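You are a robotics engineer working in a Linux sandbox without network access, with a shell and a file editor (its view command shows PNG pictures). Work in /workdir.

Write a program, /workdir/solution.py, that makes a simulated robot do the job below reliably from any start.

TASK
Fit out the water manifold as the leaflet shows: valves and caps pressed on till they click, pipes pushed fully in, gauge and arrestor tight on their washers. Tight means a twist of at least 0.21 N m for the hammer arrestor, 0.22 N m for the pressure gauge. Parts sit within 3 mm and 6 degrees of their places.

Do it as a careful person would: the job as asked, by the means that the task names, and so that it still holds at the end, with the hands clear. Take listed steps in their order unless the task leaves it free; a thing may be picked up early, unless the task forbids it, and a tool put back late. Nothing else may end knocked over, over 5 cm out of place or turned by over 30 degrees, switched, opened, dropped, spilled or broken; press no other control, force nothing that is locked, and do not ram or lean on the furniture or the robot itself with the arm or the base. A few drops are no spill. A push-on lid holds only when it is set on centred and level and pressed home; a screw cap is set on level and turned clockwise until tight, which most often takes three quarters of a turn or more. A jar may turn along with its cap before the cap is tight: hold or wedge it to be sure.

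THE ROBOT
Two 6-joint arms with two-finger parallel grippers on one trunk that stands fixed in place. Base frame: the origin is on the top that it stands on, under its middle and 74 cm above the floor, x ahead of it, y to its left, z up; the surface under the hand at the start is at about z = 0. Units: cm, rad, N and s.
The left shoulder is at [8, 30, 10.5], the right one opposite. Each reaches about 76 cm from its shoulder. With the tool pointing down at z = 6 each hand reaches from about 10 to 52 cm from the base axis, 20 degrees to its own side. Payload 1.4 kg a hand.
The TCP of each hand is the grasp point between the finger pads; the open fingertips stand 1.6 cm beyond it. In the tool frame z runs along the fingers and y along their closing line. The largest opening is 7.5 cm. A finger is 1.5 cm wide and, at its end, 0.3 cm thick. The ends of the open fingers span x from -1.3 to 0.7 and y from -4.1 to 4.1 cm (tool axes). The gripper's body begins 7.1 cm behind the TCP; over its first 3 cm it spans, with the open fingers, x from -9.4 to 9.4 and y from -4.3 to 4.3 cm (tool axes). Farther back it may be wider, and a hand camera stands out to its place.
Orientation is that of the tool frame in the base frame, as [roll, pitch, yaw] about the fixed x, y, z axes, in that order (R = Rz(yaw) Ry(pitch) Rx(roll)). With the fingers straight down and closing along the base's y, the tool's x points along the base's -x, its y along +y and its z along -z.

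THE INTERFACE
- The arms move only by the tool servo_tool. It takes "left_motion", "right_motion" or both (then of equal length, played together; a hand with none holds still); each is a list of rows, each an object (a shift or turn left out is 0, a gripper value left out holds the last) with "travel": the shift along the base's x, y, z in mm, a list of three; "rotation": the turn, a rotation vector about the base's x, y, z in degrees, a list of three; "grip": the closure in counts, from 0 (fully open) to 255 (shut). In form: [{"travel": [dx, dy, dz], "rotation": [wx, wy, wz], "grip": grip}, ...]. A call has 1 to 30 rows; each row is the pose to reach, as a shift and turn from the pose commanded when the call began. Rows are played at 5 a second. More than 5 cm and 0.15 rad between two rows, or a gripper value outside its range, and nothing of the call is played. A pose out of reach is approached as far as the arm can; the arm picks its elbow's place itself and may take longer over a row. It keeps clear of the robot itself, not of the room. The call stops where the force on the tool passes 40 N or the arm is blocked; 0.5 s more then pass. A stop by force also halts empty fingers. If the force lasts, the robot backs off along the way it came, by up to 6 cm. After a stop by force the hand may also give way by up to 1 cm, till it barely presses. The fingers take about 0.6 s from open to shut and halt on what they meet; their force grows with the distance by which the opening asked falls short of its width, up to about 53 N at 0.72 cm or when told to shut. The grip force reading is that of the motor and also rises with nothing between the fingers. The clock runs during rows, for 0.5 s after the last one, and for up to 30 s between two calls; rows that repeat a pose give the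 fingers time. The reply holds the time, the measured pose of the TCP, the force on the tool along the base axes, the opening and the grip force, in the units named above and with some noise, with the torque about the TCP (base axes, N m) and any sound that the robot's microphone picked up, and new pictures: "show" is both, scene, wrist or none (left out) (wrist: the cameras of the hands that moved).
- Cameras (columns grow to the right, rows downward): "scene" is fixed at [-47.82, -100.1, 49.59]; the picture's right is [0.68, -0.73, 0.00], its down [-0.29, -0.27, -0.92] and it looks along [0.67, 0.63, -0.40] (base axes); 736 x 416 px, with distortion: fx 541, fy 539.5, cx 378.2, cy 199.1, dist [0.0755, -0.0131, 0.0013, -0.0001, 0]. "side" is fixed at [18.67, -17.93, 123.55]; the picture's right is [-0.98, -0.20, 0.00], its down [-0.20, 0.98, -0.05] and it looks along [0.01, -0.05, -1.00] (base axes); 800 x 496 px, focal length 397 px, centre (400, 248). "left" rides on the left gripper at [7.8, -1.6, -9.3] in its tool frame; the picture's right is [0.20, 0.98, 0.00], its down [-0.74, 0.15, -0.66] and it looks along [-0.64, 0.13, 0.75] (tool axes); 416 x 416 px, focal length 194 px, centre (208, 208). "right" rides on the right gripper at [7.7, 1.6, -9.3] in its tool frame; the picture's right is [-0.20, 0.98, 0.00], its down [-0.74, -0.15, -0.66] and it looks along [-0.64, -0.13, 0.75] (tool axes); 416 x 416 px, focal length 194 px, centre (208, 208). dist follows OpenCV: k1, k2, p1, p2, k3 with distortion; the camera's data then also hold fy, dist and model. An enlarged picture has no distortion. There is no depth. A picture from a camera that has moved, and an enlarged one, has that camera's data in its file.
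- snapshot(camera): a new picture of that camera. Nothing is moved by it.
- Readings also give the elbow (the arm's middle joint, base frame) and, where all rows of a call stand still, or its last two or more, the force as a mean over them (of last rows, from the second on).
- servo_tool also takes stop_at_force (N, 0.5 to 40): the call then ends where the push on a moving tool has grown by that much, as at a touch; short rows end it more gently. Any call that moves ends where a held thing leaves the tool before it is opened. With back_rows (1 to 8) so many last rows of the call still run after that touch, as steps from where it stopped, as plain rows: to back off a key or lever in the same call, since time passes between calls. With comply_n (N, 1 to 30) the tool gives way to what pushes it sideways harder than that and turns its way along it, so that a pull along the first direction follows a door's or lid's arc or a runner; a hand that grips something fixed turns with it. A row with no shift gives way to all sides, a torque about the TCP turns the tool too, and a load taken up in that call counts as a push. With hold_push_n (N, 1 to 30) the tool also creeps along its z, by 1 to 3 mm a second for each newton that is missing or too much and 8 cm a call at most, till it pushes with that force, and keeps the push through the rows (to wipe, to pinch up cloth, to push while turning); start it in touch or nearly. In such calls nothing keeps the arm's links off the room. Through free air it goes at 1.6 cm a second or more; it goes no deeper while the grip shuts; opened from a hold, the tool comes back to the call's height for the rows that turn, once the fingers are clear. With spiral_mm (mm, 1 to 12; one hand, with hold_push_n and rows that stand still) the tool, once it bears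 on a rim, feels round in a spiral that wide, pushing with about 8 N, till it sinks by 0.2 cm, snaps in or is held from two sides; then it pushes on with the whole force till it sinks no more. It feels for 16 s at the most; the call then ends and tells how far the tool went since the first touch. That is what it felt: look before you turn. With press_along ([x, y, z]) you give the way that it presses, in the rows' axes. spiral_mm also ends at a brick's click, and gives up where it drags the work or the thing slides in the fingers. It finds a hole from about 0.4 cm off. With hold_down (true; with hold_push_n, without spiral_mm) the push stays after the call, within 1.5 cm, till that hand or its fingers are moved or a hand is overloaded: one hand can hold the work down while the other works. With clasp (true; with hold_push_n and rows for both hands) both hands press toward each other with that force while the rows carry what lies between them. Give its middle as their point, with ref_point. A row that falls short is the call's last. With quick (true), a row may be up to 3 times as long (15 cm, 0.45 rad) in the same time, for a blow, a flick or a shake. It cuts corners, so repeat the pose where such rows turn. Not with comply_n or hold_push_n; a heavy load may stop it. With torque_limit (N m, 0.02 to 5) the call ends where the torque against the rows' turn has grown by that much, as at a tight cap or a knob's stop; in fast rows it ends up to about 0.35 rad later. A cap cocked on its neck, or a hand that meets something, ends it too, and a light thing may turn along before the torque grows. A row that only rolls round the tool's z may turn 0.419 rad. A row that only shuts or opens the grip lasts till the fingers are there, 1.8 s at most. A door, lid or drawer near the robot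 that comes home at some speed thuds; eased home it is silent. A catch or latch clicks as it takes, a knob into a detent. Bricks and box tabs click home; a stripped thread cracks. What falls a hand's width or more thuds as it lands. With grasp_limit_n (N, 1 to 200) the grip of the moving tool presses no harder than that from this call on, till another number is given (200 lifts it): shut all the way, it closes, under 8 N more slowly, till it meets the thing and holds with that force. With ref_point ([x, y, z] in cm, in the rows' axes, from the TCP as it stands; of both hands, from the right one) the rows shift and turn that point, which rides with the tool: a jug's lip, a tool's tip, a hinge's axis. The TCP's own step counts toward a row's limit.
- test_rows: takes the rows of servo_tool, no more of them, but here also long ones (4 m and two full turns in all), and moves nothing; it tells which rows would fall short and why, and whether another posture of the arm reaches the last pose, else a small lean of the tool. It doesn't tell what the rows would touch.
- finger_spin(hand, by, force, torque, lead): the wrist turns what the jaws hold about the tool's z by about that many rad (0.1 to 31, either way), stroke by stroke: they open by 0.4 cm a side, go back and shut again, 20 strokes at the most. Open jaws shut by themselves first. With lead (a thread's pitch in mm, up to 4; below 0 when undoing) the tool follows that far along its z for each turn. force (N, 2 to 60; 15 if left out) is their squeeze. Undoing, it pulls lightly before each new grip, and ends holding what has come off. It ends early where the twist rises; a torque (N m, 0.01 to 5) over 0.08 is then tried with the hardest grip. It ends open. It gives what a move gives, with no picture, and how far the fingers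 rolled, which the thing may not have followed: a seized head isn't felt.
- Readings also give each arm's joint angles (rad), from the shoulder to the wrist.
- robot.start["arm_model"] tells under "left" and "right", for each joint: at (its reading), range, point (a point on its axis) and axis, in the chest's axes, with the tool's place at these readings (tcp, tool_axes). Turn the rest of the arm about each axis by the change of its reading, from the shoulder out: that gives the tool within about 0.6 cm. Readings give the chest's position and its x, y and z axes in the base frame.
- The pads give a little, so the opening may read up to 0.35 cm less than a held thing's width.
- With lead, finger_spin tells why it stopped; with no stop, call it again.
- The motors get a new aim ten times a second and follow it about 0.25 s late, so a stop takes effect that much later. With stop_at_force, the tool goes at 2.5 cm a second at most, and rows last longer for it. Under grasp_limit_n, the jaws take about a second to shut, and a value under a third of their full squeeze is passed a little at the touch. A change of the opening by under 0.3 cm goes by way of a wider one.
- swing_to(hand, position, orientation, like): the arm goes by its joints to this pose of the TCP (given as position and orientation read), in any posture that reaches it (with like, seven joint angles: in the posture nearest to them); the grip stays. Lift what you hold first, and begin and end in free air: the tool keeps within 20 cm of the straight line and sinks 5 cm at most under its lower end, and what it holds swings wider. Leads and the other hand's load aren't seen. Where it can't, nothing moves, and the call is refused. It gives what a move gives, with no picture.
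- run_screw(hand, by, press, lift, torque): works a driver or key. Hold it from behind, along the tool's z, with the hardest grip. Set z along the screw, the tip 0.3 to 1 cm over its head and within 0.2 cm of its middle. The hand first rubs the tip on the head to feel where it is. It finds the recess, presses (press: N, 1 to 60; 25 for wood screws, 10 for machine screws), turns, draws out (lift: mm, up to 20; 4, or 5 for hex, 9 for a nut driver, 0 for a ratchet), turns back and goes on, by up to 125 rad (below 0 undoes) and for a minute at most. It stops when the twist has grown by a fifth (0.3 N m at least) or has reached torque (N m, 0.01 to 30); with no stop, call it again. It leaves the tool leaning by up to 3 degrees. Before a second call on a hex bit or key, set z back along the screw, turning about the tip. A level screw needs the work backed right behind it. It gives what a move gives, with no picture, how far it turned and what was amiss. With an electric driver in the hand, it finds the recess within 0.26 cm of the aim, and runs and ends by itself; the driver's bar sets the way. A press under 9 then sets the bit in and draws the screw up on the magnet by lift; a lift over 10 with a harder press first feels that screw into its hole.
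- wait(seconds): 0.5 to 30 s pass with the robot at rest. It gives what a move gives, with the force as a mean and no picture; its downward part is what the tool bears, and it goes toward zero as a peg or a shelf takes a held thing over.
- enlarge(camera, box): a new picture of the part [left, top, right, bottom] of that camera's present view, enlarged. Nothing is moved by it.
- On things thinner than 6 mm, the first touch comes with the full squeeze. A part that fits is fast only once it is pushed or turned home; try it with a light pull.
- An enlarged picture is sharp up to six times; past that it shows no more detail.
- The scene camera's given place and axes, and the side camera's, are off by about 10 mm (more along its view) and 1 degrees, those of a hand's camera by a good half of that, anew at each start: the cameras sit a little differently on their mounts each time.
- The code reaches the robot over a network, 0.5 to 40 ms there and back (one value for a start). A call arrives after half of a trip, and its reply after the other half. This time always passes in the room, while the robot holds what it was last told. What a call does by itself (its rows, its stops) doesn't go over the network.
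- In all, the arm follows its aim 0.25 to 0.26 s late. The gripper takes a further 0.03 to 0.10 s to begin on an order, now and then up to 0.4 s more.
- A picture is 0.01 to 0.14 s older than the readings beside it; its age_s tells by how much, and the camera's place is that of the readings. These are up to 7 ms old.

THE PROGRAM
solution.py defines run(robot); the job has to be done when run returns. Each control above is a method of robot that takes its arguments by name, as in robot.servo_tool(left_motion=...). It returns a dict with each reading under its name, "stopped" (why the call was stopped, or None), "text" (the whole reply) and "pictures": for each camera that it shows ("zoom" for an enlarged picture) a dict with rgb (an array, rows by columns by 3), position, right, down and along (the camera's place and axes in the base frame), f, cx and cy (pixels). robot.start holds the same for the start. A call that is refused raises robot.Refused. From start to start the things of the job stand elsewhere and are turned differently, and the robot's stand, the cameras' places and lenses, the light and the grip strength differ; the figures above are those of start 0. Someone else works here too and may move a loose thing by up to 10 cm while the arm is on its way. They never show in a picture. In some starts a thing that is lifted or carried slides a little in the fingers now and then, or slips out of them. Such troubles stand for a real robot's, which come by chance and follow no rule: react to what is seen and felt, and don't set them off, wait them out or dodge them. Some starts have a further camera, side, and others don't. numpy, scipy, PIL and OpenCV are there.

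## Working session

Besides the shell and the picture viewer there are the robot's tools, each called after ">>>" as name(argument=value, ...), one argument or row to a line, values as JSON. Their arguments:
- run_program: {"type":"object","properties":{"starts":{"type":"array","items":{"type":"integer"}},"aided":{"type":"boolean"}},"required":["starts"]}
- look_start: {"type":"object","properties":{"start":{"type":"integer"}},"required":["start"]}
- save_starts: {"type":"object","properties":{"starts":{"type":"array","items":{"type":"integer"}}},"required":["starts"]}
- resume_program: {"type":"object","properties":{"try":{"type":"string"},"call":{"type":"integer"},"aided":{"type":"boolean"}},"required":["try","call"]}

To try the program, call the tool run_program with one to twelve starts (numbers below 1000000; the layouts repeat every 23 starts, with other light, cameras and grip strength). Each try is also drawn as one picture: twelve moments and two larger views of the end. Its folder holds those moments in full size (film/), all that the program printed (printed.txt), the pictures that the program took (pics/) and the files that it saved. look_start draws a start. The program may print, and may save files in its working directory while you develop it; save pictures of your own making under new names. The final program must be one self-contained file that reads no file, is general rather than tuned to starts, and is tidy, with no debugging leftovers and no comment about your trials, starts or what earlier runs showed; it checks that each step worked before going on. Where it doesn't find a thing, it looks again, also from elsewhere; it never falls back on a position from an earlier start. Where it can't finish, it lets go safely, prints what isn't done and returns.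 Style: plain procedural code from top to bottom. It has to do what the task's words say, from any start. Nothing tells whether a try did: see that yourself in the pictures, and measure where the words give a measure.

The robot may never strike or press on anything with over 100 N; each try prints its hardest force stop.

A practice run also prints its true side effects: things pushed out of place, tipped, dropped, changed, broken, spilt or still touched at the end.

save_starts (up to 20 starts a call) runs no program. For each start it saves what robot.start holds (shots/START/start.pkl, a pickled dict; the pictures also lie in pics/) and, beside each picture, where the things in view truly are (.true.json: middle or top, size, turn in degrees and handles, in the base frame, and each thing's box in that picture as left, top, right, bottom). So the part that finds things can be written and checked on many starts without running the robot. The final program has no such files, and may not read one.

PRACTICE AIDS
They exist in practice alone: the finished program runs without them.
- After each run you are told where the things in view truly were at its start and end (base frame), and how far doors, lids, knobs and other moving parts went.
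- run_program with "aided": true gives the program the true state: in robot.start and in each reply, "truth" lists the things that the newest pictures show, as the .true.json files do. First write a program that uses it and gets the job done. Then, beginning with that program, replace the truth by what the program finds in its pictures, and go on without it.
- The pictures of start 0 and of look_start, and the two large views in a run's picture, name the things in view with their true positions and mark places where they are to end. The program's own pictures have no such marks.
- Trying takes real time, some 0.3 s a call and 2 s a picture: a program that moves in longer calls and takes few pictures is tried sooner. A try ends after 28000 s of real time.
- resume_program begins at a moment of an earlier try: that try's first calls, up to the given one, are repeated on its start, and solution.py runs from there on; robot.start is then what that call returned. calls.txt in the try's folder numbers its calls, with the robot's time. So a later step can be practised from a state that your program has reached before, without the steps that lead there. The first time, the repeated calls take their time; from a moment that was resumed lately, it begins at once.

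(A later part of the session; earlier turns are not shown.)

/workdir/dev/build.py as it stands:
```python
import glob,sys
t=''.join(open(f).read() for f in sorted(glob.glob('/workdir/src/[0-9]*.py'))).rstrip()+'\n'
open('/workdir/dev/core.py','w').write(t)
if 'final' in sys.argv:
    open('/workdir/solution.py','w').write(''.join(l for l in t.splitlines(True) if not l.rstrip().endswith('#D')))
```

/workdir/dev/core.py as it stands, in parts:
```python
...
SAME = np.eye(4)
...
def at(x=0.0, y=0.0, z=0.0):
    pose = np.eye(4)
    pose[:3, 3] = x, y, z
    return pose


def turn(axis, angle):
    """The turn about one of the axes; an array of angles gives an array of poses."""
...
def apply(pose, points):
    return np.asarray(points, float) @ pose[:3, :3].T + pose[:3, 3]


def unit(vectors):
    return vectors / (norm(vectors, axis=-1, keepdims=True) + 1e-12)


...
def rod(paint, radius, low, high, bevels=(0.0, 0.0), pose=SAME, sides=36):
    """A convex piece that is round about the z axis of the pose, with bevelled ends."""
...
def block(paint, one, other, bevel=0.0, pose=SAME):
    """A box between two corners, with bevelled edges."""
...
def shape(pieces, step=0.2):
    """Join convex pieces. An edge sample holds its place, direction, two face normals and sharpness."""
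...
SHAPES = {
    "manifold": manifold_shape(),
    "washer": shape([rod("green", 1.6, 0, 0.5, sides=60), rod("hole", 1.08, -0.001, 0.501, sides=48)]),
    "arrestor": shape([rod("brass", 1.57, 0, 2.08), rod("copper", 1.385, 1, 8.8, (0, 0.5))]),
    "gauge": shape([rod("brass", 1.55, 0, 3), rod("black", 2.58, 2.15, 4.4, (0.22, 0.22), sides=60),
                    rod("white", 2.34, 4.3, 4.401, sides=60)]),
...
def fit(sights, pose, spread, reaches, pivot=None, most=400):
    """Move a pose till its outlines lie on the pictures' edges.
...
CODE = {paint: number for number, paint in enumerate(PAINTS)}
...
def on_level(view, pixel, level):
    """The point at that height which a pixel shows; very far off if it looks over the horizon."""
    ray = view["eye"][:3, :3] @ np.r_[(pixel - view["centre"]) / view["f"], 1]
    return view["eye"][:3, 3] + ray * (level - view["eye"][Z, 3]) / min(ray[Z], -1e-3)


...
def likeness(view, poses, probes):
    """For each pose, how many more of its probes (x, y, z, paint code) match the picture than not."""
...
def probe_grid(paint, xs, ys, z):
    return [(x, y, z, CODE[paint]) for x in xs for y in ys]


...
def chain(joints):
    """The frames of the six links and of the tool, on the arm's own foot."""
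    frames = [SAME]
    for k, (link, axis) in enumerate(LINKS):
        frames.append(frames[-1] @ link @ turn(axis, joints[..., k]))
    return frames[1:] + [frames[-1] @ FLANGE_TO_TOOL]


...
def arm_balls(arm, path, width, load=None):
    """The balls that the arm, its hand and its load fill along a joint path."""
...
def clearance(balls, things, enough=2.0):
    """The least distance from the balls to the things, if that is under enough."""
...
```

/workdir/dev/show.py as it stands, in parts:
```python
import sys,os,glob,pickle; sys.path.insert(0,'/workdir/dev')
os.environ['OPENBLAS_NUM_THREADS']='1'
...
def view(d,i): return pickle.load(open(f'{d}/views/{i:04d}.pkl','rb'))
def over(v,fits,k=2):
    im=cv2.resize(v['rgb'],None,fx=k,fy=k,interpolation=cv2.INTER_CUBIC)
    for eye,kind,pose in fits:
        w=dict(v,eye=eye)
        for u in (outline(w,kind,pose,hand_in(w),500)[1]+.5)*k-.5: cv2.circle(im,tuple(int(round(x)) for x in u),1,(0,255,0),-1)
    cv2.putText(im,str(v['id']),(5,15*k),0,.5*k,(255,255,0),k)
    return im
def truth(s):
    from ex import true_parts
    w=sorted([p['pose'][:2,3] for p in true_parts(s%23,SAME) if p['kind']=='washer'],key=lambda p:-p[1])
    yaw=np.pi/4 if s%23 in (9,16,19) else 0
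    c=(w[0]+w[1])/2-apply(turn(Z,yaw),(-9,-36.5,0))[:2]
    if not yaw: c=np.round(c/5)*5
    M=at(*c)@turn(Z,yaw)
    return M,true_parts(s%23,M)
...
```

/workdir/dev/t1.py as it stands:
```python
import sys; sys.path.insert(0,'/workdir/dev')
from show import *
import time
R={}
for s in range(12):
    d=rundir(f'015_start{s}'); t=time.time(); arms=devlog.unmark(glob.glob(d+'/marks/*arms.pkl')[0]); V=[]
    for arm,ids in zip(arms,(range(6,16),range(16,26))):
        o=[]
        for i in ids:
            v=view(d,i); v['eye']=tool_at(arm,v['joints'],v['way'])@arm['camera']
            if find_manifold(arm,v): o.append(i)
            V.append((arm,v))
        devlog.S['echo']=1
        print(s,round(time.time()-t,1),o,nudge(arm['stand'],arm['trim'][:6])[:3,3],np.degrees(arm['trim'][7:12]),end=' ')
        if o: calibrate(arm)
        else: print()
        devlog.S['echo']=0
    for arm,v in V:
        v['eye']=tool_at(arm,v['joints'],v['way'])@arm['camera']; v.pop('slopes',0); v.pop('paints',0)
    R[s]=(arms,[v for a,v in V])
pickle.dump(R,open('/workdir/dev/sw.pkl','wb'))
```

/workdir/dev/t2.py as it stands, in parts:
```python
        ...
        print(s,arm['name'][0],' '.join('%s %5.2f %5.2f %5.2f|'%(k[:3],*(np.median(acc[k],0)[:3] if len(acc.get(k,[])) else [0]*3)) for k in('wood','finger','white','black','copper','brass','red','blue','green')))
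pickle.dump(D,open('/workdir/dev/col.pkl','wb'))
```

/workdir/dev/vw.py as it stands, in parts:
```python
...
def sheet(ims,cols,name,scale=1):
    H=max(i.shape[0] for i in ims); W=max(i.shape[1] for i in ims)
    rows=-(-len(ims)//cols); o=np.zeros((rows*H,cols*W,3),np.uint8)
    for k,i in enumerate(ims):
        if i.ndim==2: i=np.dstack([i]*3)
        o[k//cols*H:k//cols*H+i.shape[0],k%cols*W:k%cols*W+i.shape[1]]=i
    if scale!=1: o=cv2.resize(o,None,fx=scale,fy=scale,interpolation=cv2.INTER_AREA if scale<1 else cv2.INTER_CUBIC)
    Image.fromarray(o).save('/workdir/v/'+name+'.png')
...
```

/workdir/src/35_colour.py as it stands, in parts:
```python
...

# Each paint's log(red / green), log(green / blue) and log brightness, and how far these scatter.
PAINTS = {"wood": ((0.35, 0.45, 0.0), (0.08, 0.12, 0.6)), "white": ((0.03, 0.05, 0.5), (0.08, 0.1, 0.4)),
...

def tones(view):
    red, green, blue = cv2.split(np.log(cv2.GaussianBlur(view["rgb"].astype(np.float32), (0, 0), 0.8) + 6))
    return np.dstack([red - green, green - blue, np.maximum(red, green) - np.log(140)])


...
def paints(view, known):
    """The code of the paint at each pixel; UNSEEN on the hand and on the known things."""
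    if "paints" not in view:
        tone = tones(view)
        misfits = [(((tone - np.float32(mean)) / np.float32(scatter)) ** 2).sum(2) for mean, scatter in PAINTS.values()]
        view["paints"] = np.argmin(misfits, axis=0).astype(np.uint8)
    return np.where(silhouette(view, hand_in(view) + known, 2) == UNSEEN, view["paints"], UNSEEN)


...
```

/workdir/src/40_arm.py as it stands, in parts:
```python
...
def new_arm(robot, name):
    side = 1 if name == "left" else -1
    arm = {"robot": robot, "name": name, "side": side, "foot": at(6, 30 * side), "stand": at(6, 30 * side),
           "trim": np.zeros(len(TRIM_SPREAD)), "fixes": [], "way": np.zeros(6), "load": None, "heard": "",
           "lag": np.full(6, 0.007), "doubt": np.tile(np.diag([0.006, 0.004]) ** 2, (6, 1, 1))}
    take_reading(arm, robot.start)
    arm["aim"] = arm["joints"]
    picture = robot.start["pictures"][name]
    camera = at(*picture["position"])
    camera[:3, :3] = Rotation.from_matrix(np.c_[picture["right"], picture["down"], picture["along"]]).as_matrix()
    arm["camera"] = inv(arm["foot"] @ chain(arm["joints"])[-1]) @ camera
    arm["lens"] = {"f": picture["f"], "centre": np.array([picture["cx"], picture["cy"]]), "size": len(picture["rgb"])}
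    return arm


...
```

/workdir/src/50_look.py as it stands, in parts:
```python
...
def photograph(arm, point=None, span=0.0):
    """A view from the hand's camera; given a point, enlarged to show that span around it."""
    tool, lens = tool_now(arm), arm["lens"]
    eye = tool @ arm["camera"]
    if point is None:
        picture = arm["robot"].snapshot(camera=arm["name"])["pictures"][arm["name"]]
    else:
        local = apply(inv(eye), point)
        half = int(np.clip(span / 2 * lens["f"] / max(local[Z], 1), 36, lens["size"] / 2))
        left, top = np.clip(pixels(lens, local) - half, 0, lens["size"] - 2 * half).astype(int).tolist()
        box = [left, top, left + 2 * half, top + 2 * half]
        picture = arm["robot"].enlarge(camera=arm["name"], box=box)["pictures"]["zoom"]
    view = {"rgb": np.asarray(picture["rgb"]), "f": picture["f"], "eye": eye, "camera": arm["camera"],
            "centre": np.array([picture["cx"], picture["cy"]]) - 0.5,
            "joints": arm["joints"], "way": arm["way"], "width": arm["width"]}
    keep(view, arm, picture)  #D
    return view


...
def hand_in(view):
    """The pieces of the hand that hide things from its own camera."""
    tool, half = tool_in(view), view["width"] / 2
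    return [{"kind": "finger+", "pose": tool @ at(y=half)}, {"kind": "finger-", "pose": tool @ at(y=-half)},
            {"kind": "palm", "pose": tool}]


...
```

```bash
cd /workdir; cat > dev/t3.py <<'E'
import sys; sys.path.insert(0,'/workdir/dev')
from show import *
D=pickle.load(open('/workdir/dev/col.pkl','rb'))
K=('wood','white','black','copper','brass','red','blue','green')
A={k:np.vstack([d[k][:,:3]-np.median(d['wood'][:,:3],0) for d in D.values() if k in d]) for k in K}
ims=[]
for ax,rng in (((0,1),[(-1.2,1.4),(-1.3,1.5)]),((0,2),[(-1.2,1.4),(-2,1)])):
  for k in K:
    H=np.histogram2d(A[k][:,ax[0]],A[k][:,ax[1]],220,rng)[0].T[::-1]; W=np.histogram2d(A['wood'][:,ax[0]],A['wood'][:,ax[1]],220,rng)[0].T[::-1]
    H=cv2.GaussianBlur(H,(0,0),1)
    im=np.dstack([(W/W.max())**.25*255,(H/H.max())**.4*255,(H/H.max())**.4*255]).astype(np.uint8).copy(); cv2.putText(im,k,(5,15),0,.5,(255,255,0)); im[0]=im[:,0]=80; ims.append(im)
for k in K: print(k,len(A[k]),np.percentile(A[k],[2,16,50,84,98],axis=0).T.ravel())
sheet(ims,8,'a',1)
E
python dev/t3.py
```

```text
wood 5297979 [-0.08 -0.04  0.    0.02  0.05 -0.15 -0.07  0.    0.04  0.08 -0.53 -0.22  0.    0.18  0.33]
white 796885 [-0.35 -0.26 -0.25 -0.22  0.25 -0.57 -0.32 -0.3  -0.26  0.2  -0.58 -0.18  0.14  0.35  0.54]
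black 34347 [-0.31 -0.28 -0.23 -0.12  0.01 -0.4  -0.37 -0.33 -0.23 -0.05 -1.92 -1.45 -1.13 -0.85 -0.51]
copper 262387 [-0.26  0.01  0.2   0.33  0.54 -0.35 -0.05  0.11  0.26  0.58 -1.04 -0.39 -0.07  0.3   0.61]
brass 60489 [-0.22 -0.08  0.08  0.21  0.26  0.06  0.34  0.58  0.94  1.22 -0.69 -0.44 -0.24  0.08  0.57]
red 64239 [ 0.05  0.67  0.87  0.98  1.08 -0.36 -0.28 -0.21 -0.1   0.07 -0.51 -0.16  0.11  0.26  0.38]
blue 71588 [-0.91 -0.82 -0.72 -0.52 -0.23 -1.02 -0.98 -0.94 -0.85 -0.59 -1.18 -0.83 -0.59 -0.45 -0.19]
green 5397 [-0.78 -0.69 -0.53 -0.33 -0.09  0.02  0.05  0.08  0.11  0.22 -0.82 -0.44 -0.13 -0.01  0.11]
```

View /workdir/v/a.png

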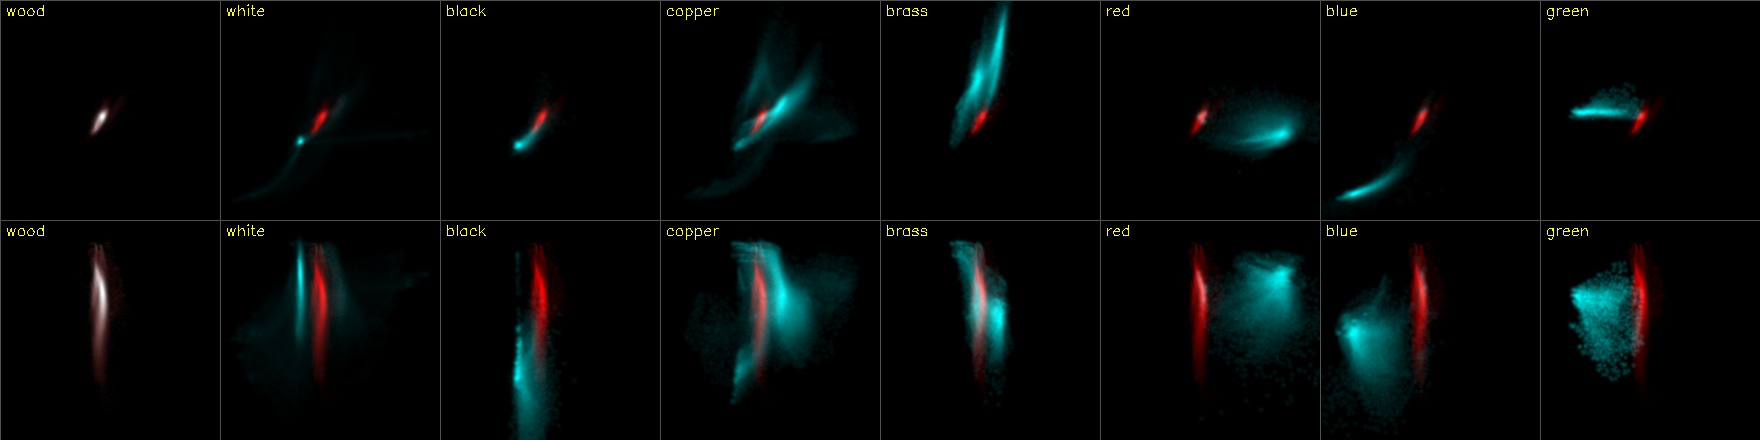

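```bash
cd /workdir; python - <<'E'
p='src/35_colour.py'; t=open(p).read()
i=t.index("# Each paint"); j=t.index("CODE =")
t=t[:i]+'''# The two tones between which each paint varies with the light, reckoned from the tone of the table.
PAINTS = {"wood": ((-0.09, -0.15, -0.05), (0.03, 0.06, 0.0)), "white": ((-0.24, -0.28, 0.1), (-0.25, -0.3, -0.06)),
          "black": ((-0.2, -0.28, -0.3), (-0.24, -0.32, -0.13)), "brass": ((-0.16, 0.15, 0.03), (0.22, 1.1, -0.06)),
          "copper": ((0.06, -0.07, 0.03), (0.45, 0.48, -0.05)), "red": ((0.55, -0.25, 0.0), (1.05, -0.17, 0.0)),
          "blue": ((-0.45, -0.7, -0.06), (-0.85, -1.0, -0.09)), "green": ((-0.42, 0.08, -0.02), (-0.75, 0.1, -0.02))}
'''+t[j:]
t=t.replace('''def tones(view):
''','''def tones(view):
    """For each pixel two measures of its hue and, with little weight, one of its brightness."""
''').replace("np.maximum(red, green) - np.log(140)]","0.15 * np.maximum(red, green)]")
i=t.index("        tone = tones(view)"); j=t.index('        view["paints"] = np.argmin')
t=t[:i]+'''        tone, misfits = tones(view) - view["table"], []
        for one, other in np.float32(list(PAINTS.values())):
            share = ((tone - one) @ (other - one) / np.sum((other - one) ** 2)).clip(0, 1)
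            misfits.append(norm(tone - one - share[..., None] * (other - one), axis=2))
'''+t[j:]
open(p,'w').write(t)
p='src/50_look.py'; t=open(p).read()
t=t.replace('''"width": arm["width"]}''','''"width": arm["width"], "table": arm["table"]}''')
open(p,'w').write(t)
p='src/40_arm.py'; t=open(p).read()
t=t.replace('''"lag": np.full(6, 0.007),''','''"table": None, "lag": np.full(6, 0.007),''')
open(p,'w').write(t)
p='dev/t1.py'; t=open(p).read()
t=t.replace("        o=[]\n","        o=[]; arm['table']=np.median([tones(view(d,i))[:150] for i in ids[:6]],axis=(0,1,2))\n").replace("v=view(d,i);","v=view(d,i); v['table']=arm['table'];")
open(p,'w').write(t)
E
python dev/build.py; python dev/t1.py | cut -c1-150 | grep -E "^(3|9|5) "; python - <<'E'
import sys; sys.path.insert(0,'dev')
from show import *; from vw import PAL
R=pickle.load(open('/workdir/dev/sw.pkl','rb'))
V=[R[9][1][i-6] for i in (6,7,10)]+[R[3][1][5],R[1][1][0]]
sheet([v['rgb'][:300] for v in V]+[PAL[paints(v,[])][:300] for v in V],5,'a',.9)
sheet([R[9][1][1]['rgb'][100:300,20:260],R[9][1][11]['rgb'][60:300,:240],R[2][1][0]['rgb'][60:300,:240]],3,'b',2.5)
E
```

```text
3 2.3 [7, 9, 13, 15] [-22.22   0.1    0.05] [-0.42  1.22  2.8  -0.61 -1.13] calibrate right 4 [1.04 1.68 2.3 ]
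3 3.7 [17, 18] [-22.49  59.75   0.1 ] [ 0.44  0.3   2.31 -1.38  1.75] calibrate left 2 [0.43 1.23 1.23]
5 2.0 [9, 10, 11, 12, 13, 15] [-18.87   5.2    0.22] [ 0.6   0.23 -0.82  0.99 -1.57] calibrate right 6 [0.94 1.34 1.73]
5 4.2 [17] [-21.69  62.9    0.01] [-0.62 -0.39 -1.91  2.42 -0.06] calibrate left 1 [0.09 0.09 0.09]
9 1.9 [6, 7] [-33.15  20.95   0.12] [-0.54 -0.7  -4.8   0.94 -0.95] calibrate right 2 [0.76 0.94 0.94]
9 3.1 [17, 18] [14.45 59.31 -0.01] [ 0.69  0.44  1.93 -0.4  -9.09] calibrate left 2 [0.95 4.3  4.3 ]
```

View /workdir/v/a.png

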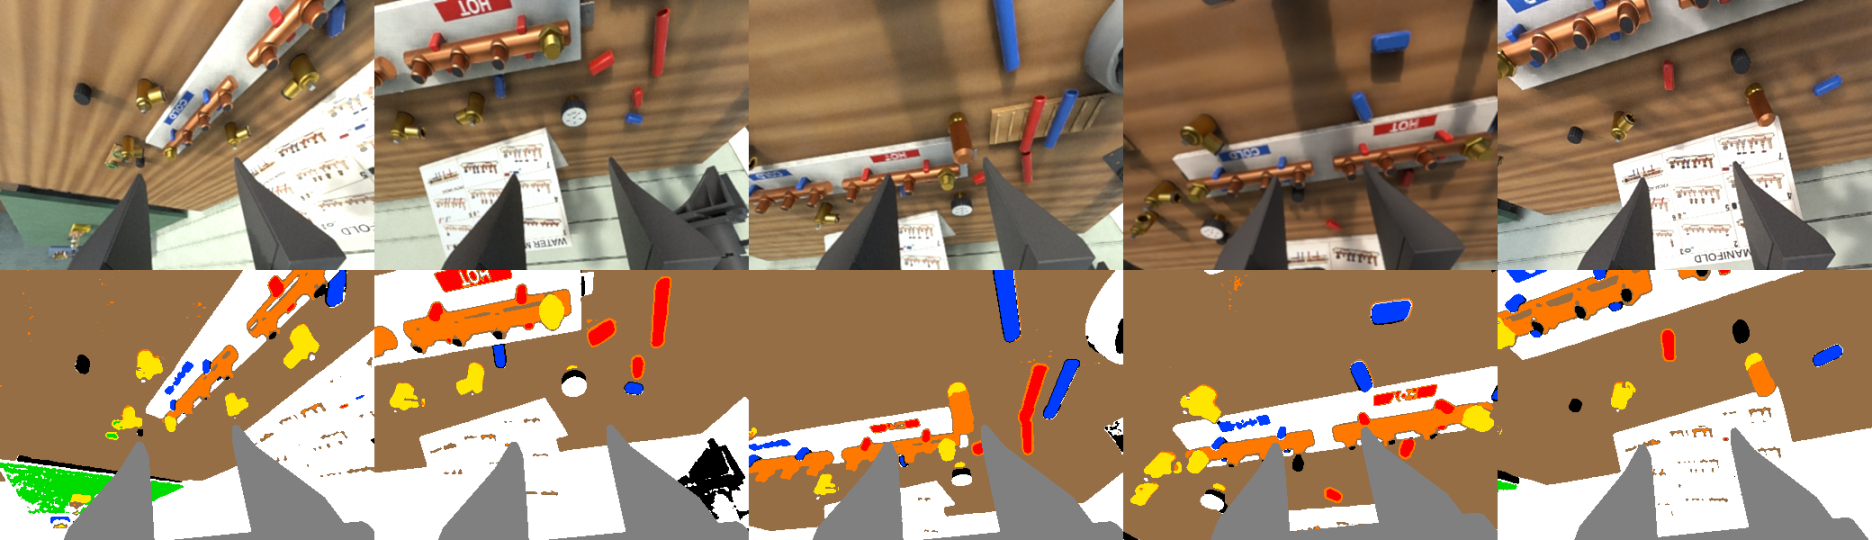

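View /workdir/v/b.png

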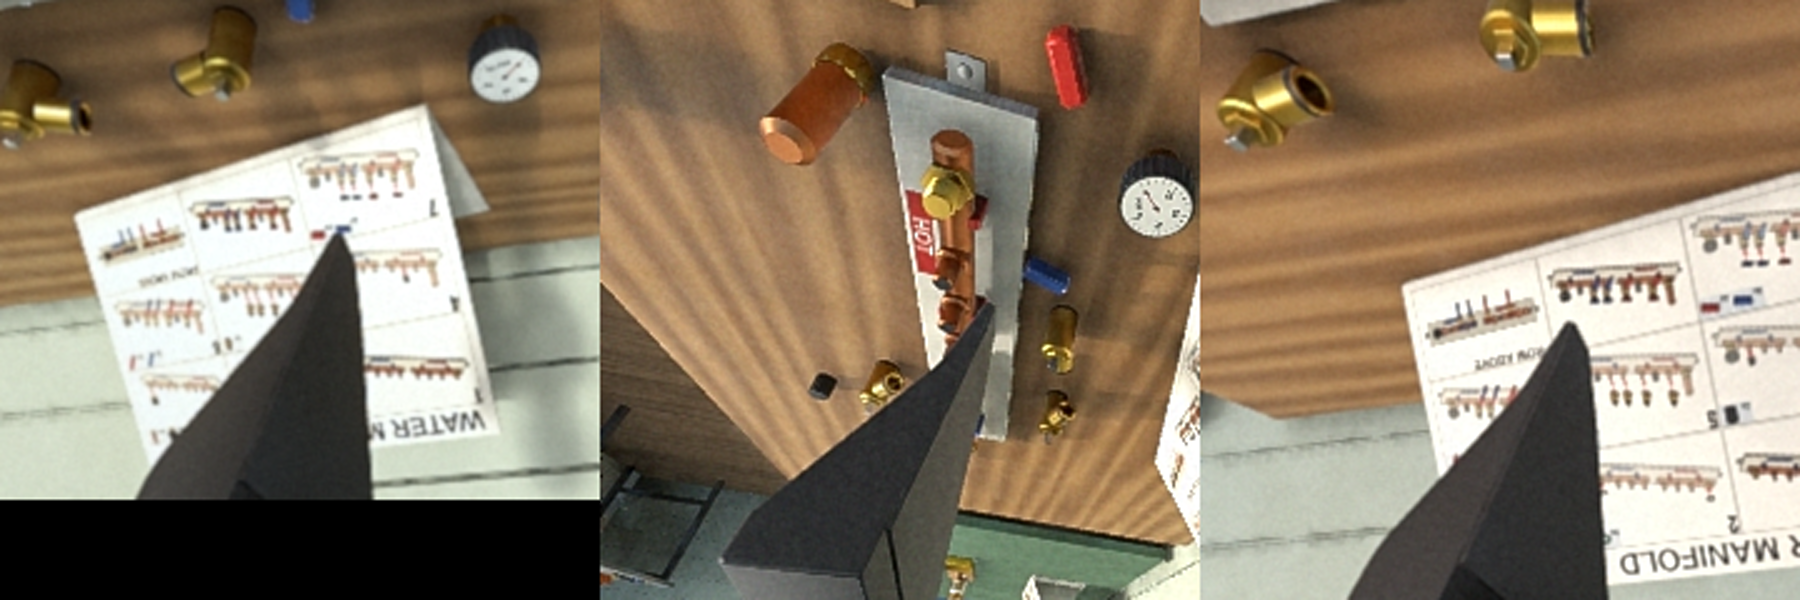

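```bash
cd /workdir; cat > dev/t4.py <<'E'
import sys; sys.path.insert(0,'/workdir/dev')
from show import *
import time
R=pickle.load(open('/workdir/dev/sw.pkl','rb'))
v=R[0][1][0]
a,b=on_level(v,np.array([55,121])/.9,0),on_level(v,np.array([264,103])/.9,0); print(a,b,norm(a-b))
for h in range(16,34,3):
    c=on_level(v,np.array([271,257])/.9,h); print(h,c,(c-b)@unit(b-a),norm((c-b)[:2]))
def card(w,l,s): return shape([block('white',(0,-w,0),(.3,w,l),pose=turn(Y,s))],.5)
def probes(w,l,s):
    ys=np.linspace(-w+.7,w-.7,9)
    P=[(*apply(turn(Y,s),(0,y,z)),CODE['white']) for y in ys for z in (.8,4,10,18)]
    return np.array(P+probe_grid('wood',[-1],ys,0)+probe_grid('wood',[0,2,4],[-w-1.5,w+1.5],0))
if 1:
  for s in (0,1,4,6,9):
    V=[v for v in R[s][1] if v['id'] in (6,7,10,11,12,15)]; t=time.time()
    G=np.array([at(x,y) for x in np.arange(8,45,1.5) for y in range(-50,51,2)]); G=(G[:,None]@turn(Z,np.radians(np.arange(-40,41,5)))).reshape(-1,4,4)
    L=sum(likeness(v,G,probes(21,30,.5)) for v in V); P=G[np.argmax(L)]; t=time.time()-t
    d=np.array([21,30,.5]); 
    def sc(d):
        SHAPES['leaflet']=card(*d); return fit([(v,'leaflet',SAME,hand_in(v)) for v in V],P,[.001,.001,.1,2,2,.01],(12,8,6,6),most=100)
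    best=sc(d)[1]
    for k in list(range(3))*3:
        for st in (-4,-2,-1,-.4,.4,1,2,4):
            e=d.copy(); e[k]+=st*[.7,1.5,.06][k]; r=sc(e)
            if r[1]>best: best=r[1]; nd=e; Q=r[0]
        try: d=nd; P=Q; del nd
        except NameError: pass
    print(s,round(t,1),L.max(),best,d,P[:2,3],np.degrees(np.arctan2(P[1,0],P[0,0])))
E
python dev/t4.py
```

```text
[ 22.37 -21.77   0.  ] [25.34 20.76  0.  ] 42.6391027243082
16 [162.42  56.47  16.  ] 45.17209807362023 141.6562389460865
19 [128.78  46.16  19.  ] 32.541874267845834 106.51343583872439
22 [95.14 35.85 22.  ] 19.911650462071446 71.41246983848025
25 [61.5  25.54 25.  ] 7.281426656297052 36.474327068996516
28 [27.86 15.22 28.  ] -5.348797149477339 6.084330224675366
31 [-5.78  4.91 31.  ] -17.97902095525173 34.92375217344423
0 0.6 117 0.8425262711349257 [21.  30.   0.5] [23.  0.] -5.0
1 0.6 116 0.824496957759505 [21.  30.   0.5] [24.5 -2. ] 5.0
4 0.6 111 0.8132165668784943 [21.  45.   0.5] [24.68  1.69] -4.315202103053403
6 0.6 121 0.8135643157433725 [21.  33.   0.5] [27.42  0.78] -2.7597954893649645
9 0.6 93 0.8223908588736069 [21.   39.6   0.52] [23.52 -3.81] 11.874548500471416
```

```bash
cd /workdir; cat > dev/t5.py <<'E'
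import sys; sys.path.insert(0,'/workdir/dev')
from show import *
import collections,re
D=pickle.load(open('/workdir/runs/014_start3/out.pkl','rb'))
print(collections.Counter(re.sub(r'-?\d+\.\d+','#',r['text'])[:150] for q,r in D).most_common(8))
R=pickle.load(open('/workdir/dev/sw.pkl','rb')); ims=[]
SHAPES['mast']=shape([rod('black',5.2,0,4.5),rod('black',3.5,4,9),rod('black',2,0,70,pose=at(z=8)@turn(Y,-.55))],1)
SHAPES['foot']=shape([block('black',(-3.6,-10,0),(3.6,10,.8)),rod('black',4,0,8)],1)
for s,i in ((1,8),(1,9),(1,18),(6,19)):
    v=R[s][1][i-6]; M=inv(truth(s)[0]); ims.append(over(v,[(v['eye'],'mast',M),(v['eye'],'foot',M@at(6,30)),(v['eye'],'foot',M@at(6,-30))])[:600])
sheet(ims,4,'a',.55)
E
python dev/t5.py
```

```text
[('every row is in reach', 440), ("right hand would fall short: row 3 (row 3: the arm would meet the robot's body; short by # cm and # rad; no clear posture reaches the last pose from h", 27), ('right hand would fall short: row 3 (row 3: joint 4 at its end (1 is at the shoulder); short by # cm and # rad; another posture of the arm reaches the ', 17), ('right hand would fall short: row 3 (row 3: joint 6 at its end (1 is at the shoulder); short by # cm and # rad; another posture of the arm reaches the ', 5), ("right hand would fall short: row 3 (row 3: the arm would meet the robot's body; short by # cm and # rad; another posture of the arm reaches the last p", 3), ('right hand would fall short: row 3 (row 3: the arm would meet the other arm; short by # cm and # rad; another posture of the arm reaches the last pose', 2), ('right hand would fall short: row 3 (row 3: joint 6 at its end (1 is at the shoulder); short by # cm and # rad; no clear posture reaches the last pose ', 2), ('right hand would fall short: row 3 (row 3: the arm would meet the other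 arm; short by # cm and # rad; no clear posture reaches the last pose from here', 2)]
```

View /workdir/v/a.png

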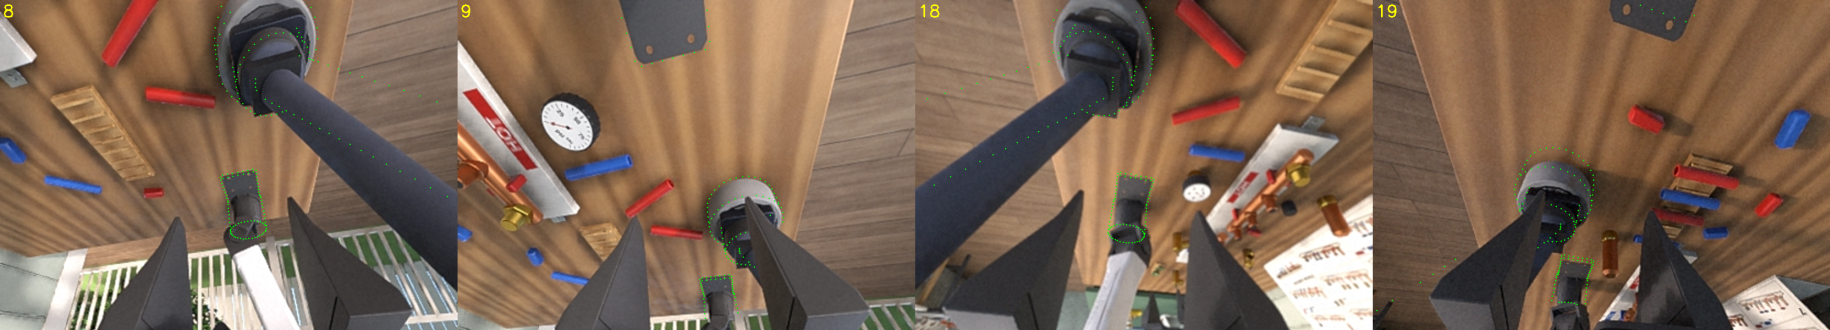

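```bash
cd /workdir; cat > dev/t5.py <<'E'
import sys; sys.path.insert(0,'/workdir/dev')
from show import *
D=pickle.load(open('/workdir/runs/014_start3/out.pkl','rb'))
R=pickle.load(open('/workdir/dev/sw.pkl','rb'))
for l in (.2,.25,.3,.35,.4):
    SHAPES['mast']=shape([rod('black',2,3,40,pose=at(z=6)@turn(Y,-l))],1)
    r=fit([(R[1][1][i-6],'mast',SAME,hand_in(R[1][1][i-6])) for i in (8,9,18,19)],at(-30,30),[.001,.001,.01,1,1,.01],(20,12,8)); print(l,r[1],r[0][:3,3])
arm=dict(R[1][0][0],trim=np.zeros(30)); arm['stand']=arm['foot']
D=[(q,'body' in r['text']) for q,r in D if 'body' in r['text'] or 'every' in r['text']]
B=[arm_balls(arm,q,7.5) for q,_ in D]; bad=np.array([b for _,b in D]); res=[]
for l,h,dr in itertools.product((.2,.25,.3,.35),(4,6,8,10,12),(1,2,3,4)):
    SHAPES['mast']=shape([rod('black',6,0,h,sides=8),rod('black',dr,0,70,pose=at(z=6)@turn(Y,-l),sides=8)],30)
    c=np.array([clearance(b,[dict(kind='mast',pose=SAME)],8) for b in B]); th=c[bad].max(); res.append(((c[~bad]<th).sum(),round(th,2),round(c[~bad].min(),2),l,h,dr))
print(bad.sum(),np.array(sorted(res)[:8]))
E
python dev/t5.py
```

```text
0.2 0.15715352679446465 [-30.03  29.83   0.  ]
0.25 0.13804886372801206 [-29.84  30.39   0.  ]
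0.3 0.27942023304526414 [-29.4   29.75   0.  ]
0.35 0.21860580957007494 [-28.67  29.77   0.  ]
0.4 0.08163071483159219 [-28.81  29.93   0.  ]
30 [[142.     6.84   0.13   0.35   4.     1.  ]
 [144.     4.21  -3.42   0.35  12.     1.  ]
 [147.     6.51   0.13   0.3    4.     1.  ]
 [150.     4.21  -3.42   0.3   12.     1.  ]
 [151.     4.21  -3.42   0.35  12.     2.  ]
 [151.     6.84  -0.69   0.35   6.     1.  ]
 [153.     6.51  -0.69   0.3    6.     1.  ]
 [155.     6.51  -0.     0.35   4.     2.  ]]
```

```bash
cd /workdir; cat >> dev/t5.py <<'E'
SHAPES['mast']=shape([rod('black',5,0,4.5),rod('black',3.5,4,9),rod('black',2,0,70,pose=at(1,0,6)@turn(Y,-.32),sides=8)],30)
c=np.array([clearance(b,[dict(kind='mast',pose=SAME)],18) for b in B])
for k in sorted(np.flatnonzero(bad),key=lambda k:c[k]): print(round(c[k],1),D[k][0],(arm['foot']@chain(D[k][0])[-1])[:3,3])
print(np.sort(c[~bad])[:40])
E
python dev/t5.py | tail -32
```

```text
-2.4 [ 1.24  0.01  2.22  0.75 -0.6   1.92] [3.56 2.2  8.1 ]
-2.3 [ 1.61  0.47  2.01  1.45 -0.69 -0.46] [ -3.57 -14.53   6.1 ]
-2.3 [ 1.69 -0.1   1.84  1.05  0.52  1.51] [ 6.54  3.   15.93]
-1.6 [ 1.44 -0.27  2.49  0.63 -0.74 -0.93] [ 0.5  -7.01  4.01]
-1.6 [1.66 0.23 1.5  0.95 0.53 0.8 ] [ 8.16 11.23 15.82]
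-1.5 [ 1.2   0.49  1.78  1.27 -0.81 -0.22] [ 4.73 -1.97  6.27]
-1.5 [ 1.62 -0.07  1.56  1.5   0.57  1.68] [10.   -1.57 21.62]
-1.4 [ 1.56  0.32  1.76  1.16  0.09 -0.22] [ 8.78 -1.88  5.43]
-1.3 [ 1.64  0.41  2.09  1.37 -0.83  0.03] [ -7.48 -14.47   7.89]
-1.2 [ 1.35 -0.05  2.26  0.25 -0.56  1.16] [ 1.6   6.64 10.93]
-1.1 [ 1.28  0.23  2.05  0.92 -0.75  0.7 ] [ 0.57 -1.08  7.51]
-1.0 [ 1.29  0.35  2.08  1.48 -0.89 -1.53] [  0.82 -11.2    5.42]
-0.9 [ 1.51 -0.13  2.31  0.59 -0.23 -0.71] [ 6.67 -2.17  3.94]
-0.6 [ 1.56  0.24  1.43  1.11 -0.84 -0.51] [-4.76  6.69 19.61]
-0.5 [ 1.42  0.1   2.05  0.62 -0.17  1.54] [4.41 7.47 7.08]
-0.4 [1.63 0.28 1.94 0.67 0.52 1.38] [8.31 7.84 2.47]
-0.4 [ 1.39 -0.12  2.41  0.83 -0.73  0.41] [ -3.11 -10.49   6.53]
-0.1 [ 1.22  0.53  1.69  1.34 -0.47 -0.16] [ 8.37 -3.76  4.29]
-0.1 [ 1.68  0.47  1.65  0.55 -0.1   0.63] [-3.29 14.85  3.58]
0.7 [ 1.15 -0.1   2.57  0.91 -0.88  1.56] [-1.68 -9.09  7.18]
1.1 [ 1.63  0.58  1.59  0.41 -0.7  -0.52] [-6.12 17.66  3.37]
1.8 [ 1.57  0.34  2.25  1.49 -0.71 -0.38] [ -3.6  -20.8    8.65]
2.1 [1.61 0.2  2.31 1.34 0.69 0.  ] [ 16.13 -19.5    7.53]
2.4 [ 1.68 -0.32  2.5   0.74 -0.24  0.01] [  0.05 -12.46   2.6 ]
3.2 [ 1.38  0.09  2.47  1.1  -0.56  1.09] [ -3.77 -16.48   3.78]
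3.8 [ 1.19  0.38  2.18  1.44 -0.39  0.59] [  2.26 -16.32   6.37]
4.9 [ 1.59  0.08  2.53  1.48 -0.05  0.38] [  3.52 -30.09   8.08]
5.2 [ 1.49  0.06  2.28  1.47 -0.24  0.1 ] [  2.35 -22.21   8.48]
6.1 [ 0.97  0.25  2.48  1.38 -0.86  0.65] [ -1.1  -14.95   9.73]
7.5 [ 0.9  -0.4   2.58  1.23 -0.53  1.96] [  3.86 -13.52   6.19]
[-0.68 -0.42 -0.27 -0.22  0.03  0.06  0.06  0.15  0.17  0.18  0.22  0.43  0.43  0.47  0.56  0.6   0.61  0.62  0.83  0.88  0.91  0.91  0.93  0.94  0.96  0.96  0.97  1.02  1.05  1.1   1.29  1.32  1.4
  1.5   1.64  1.68  1.77  1.77  1.88  1.95]
```

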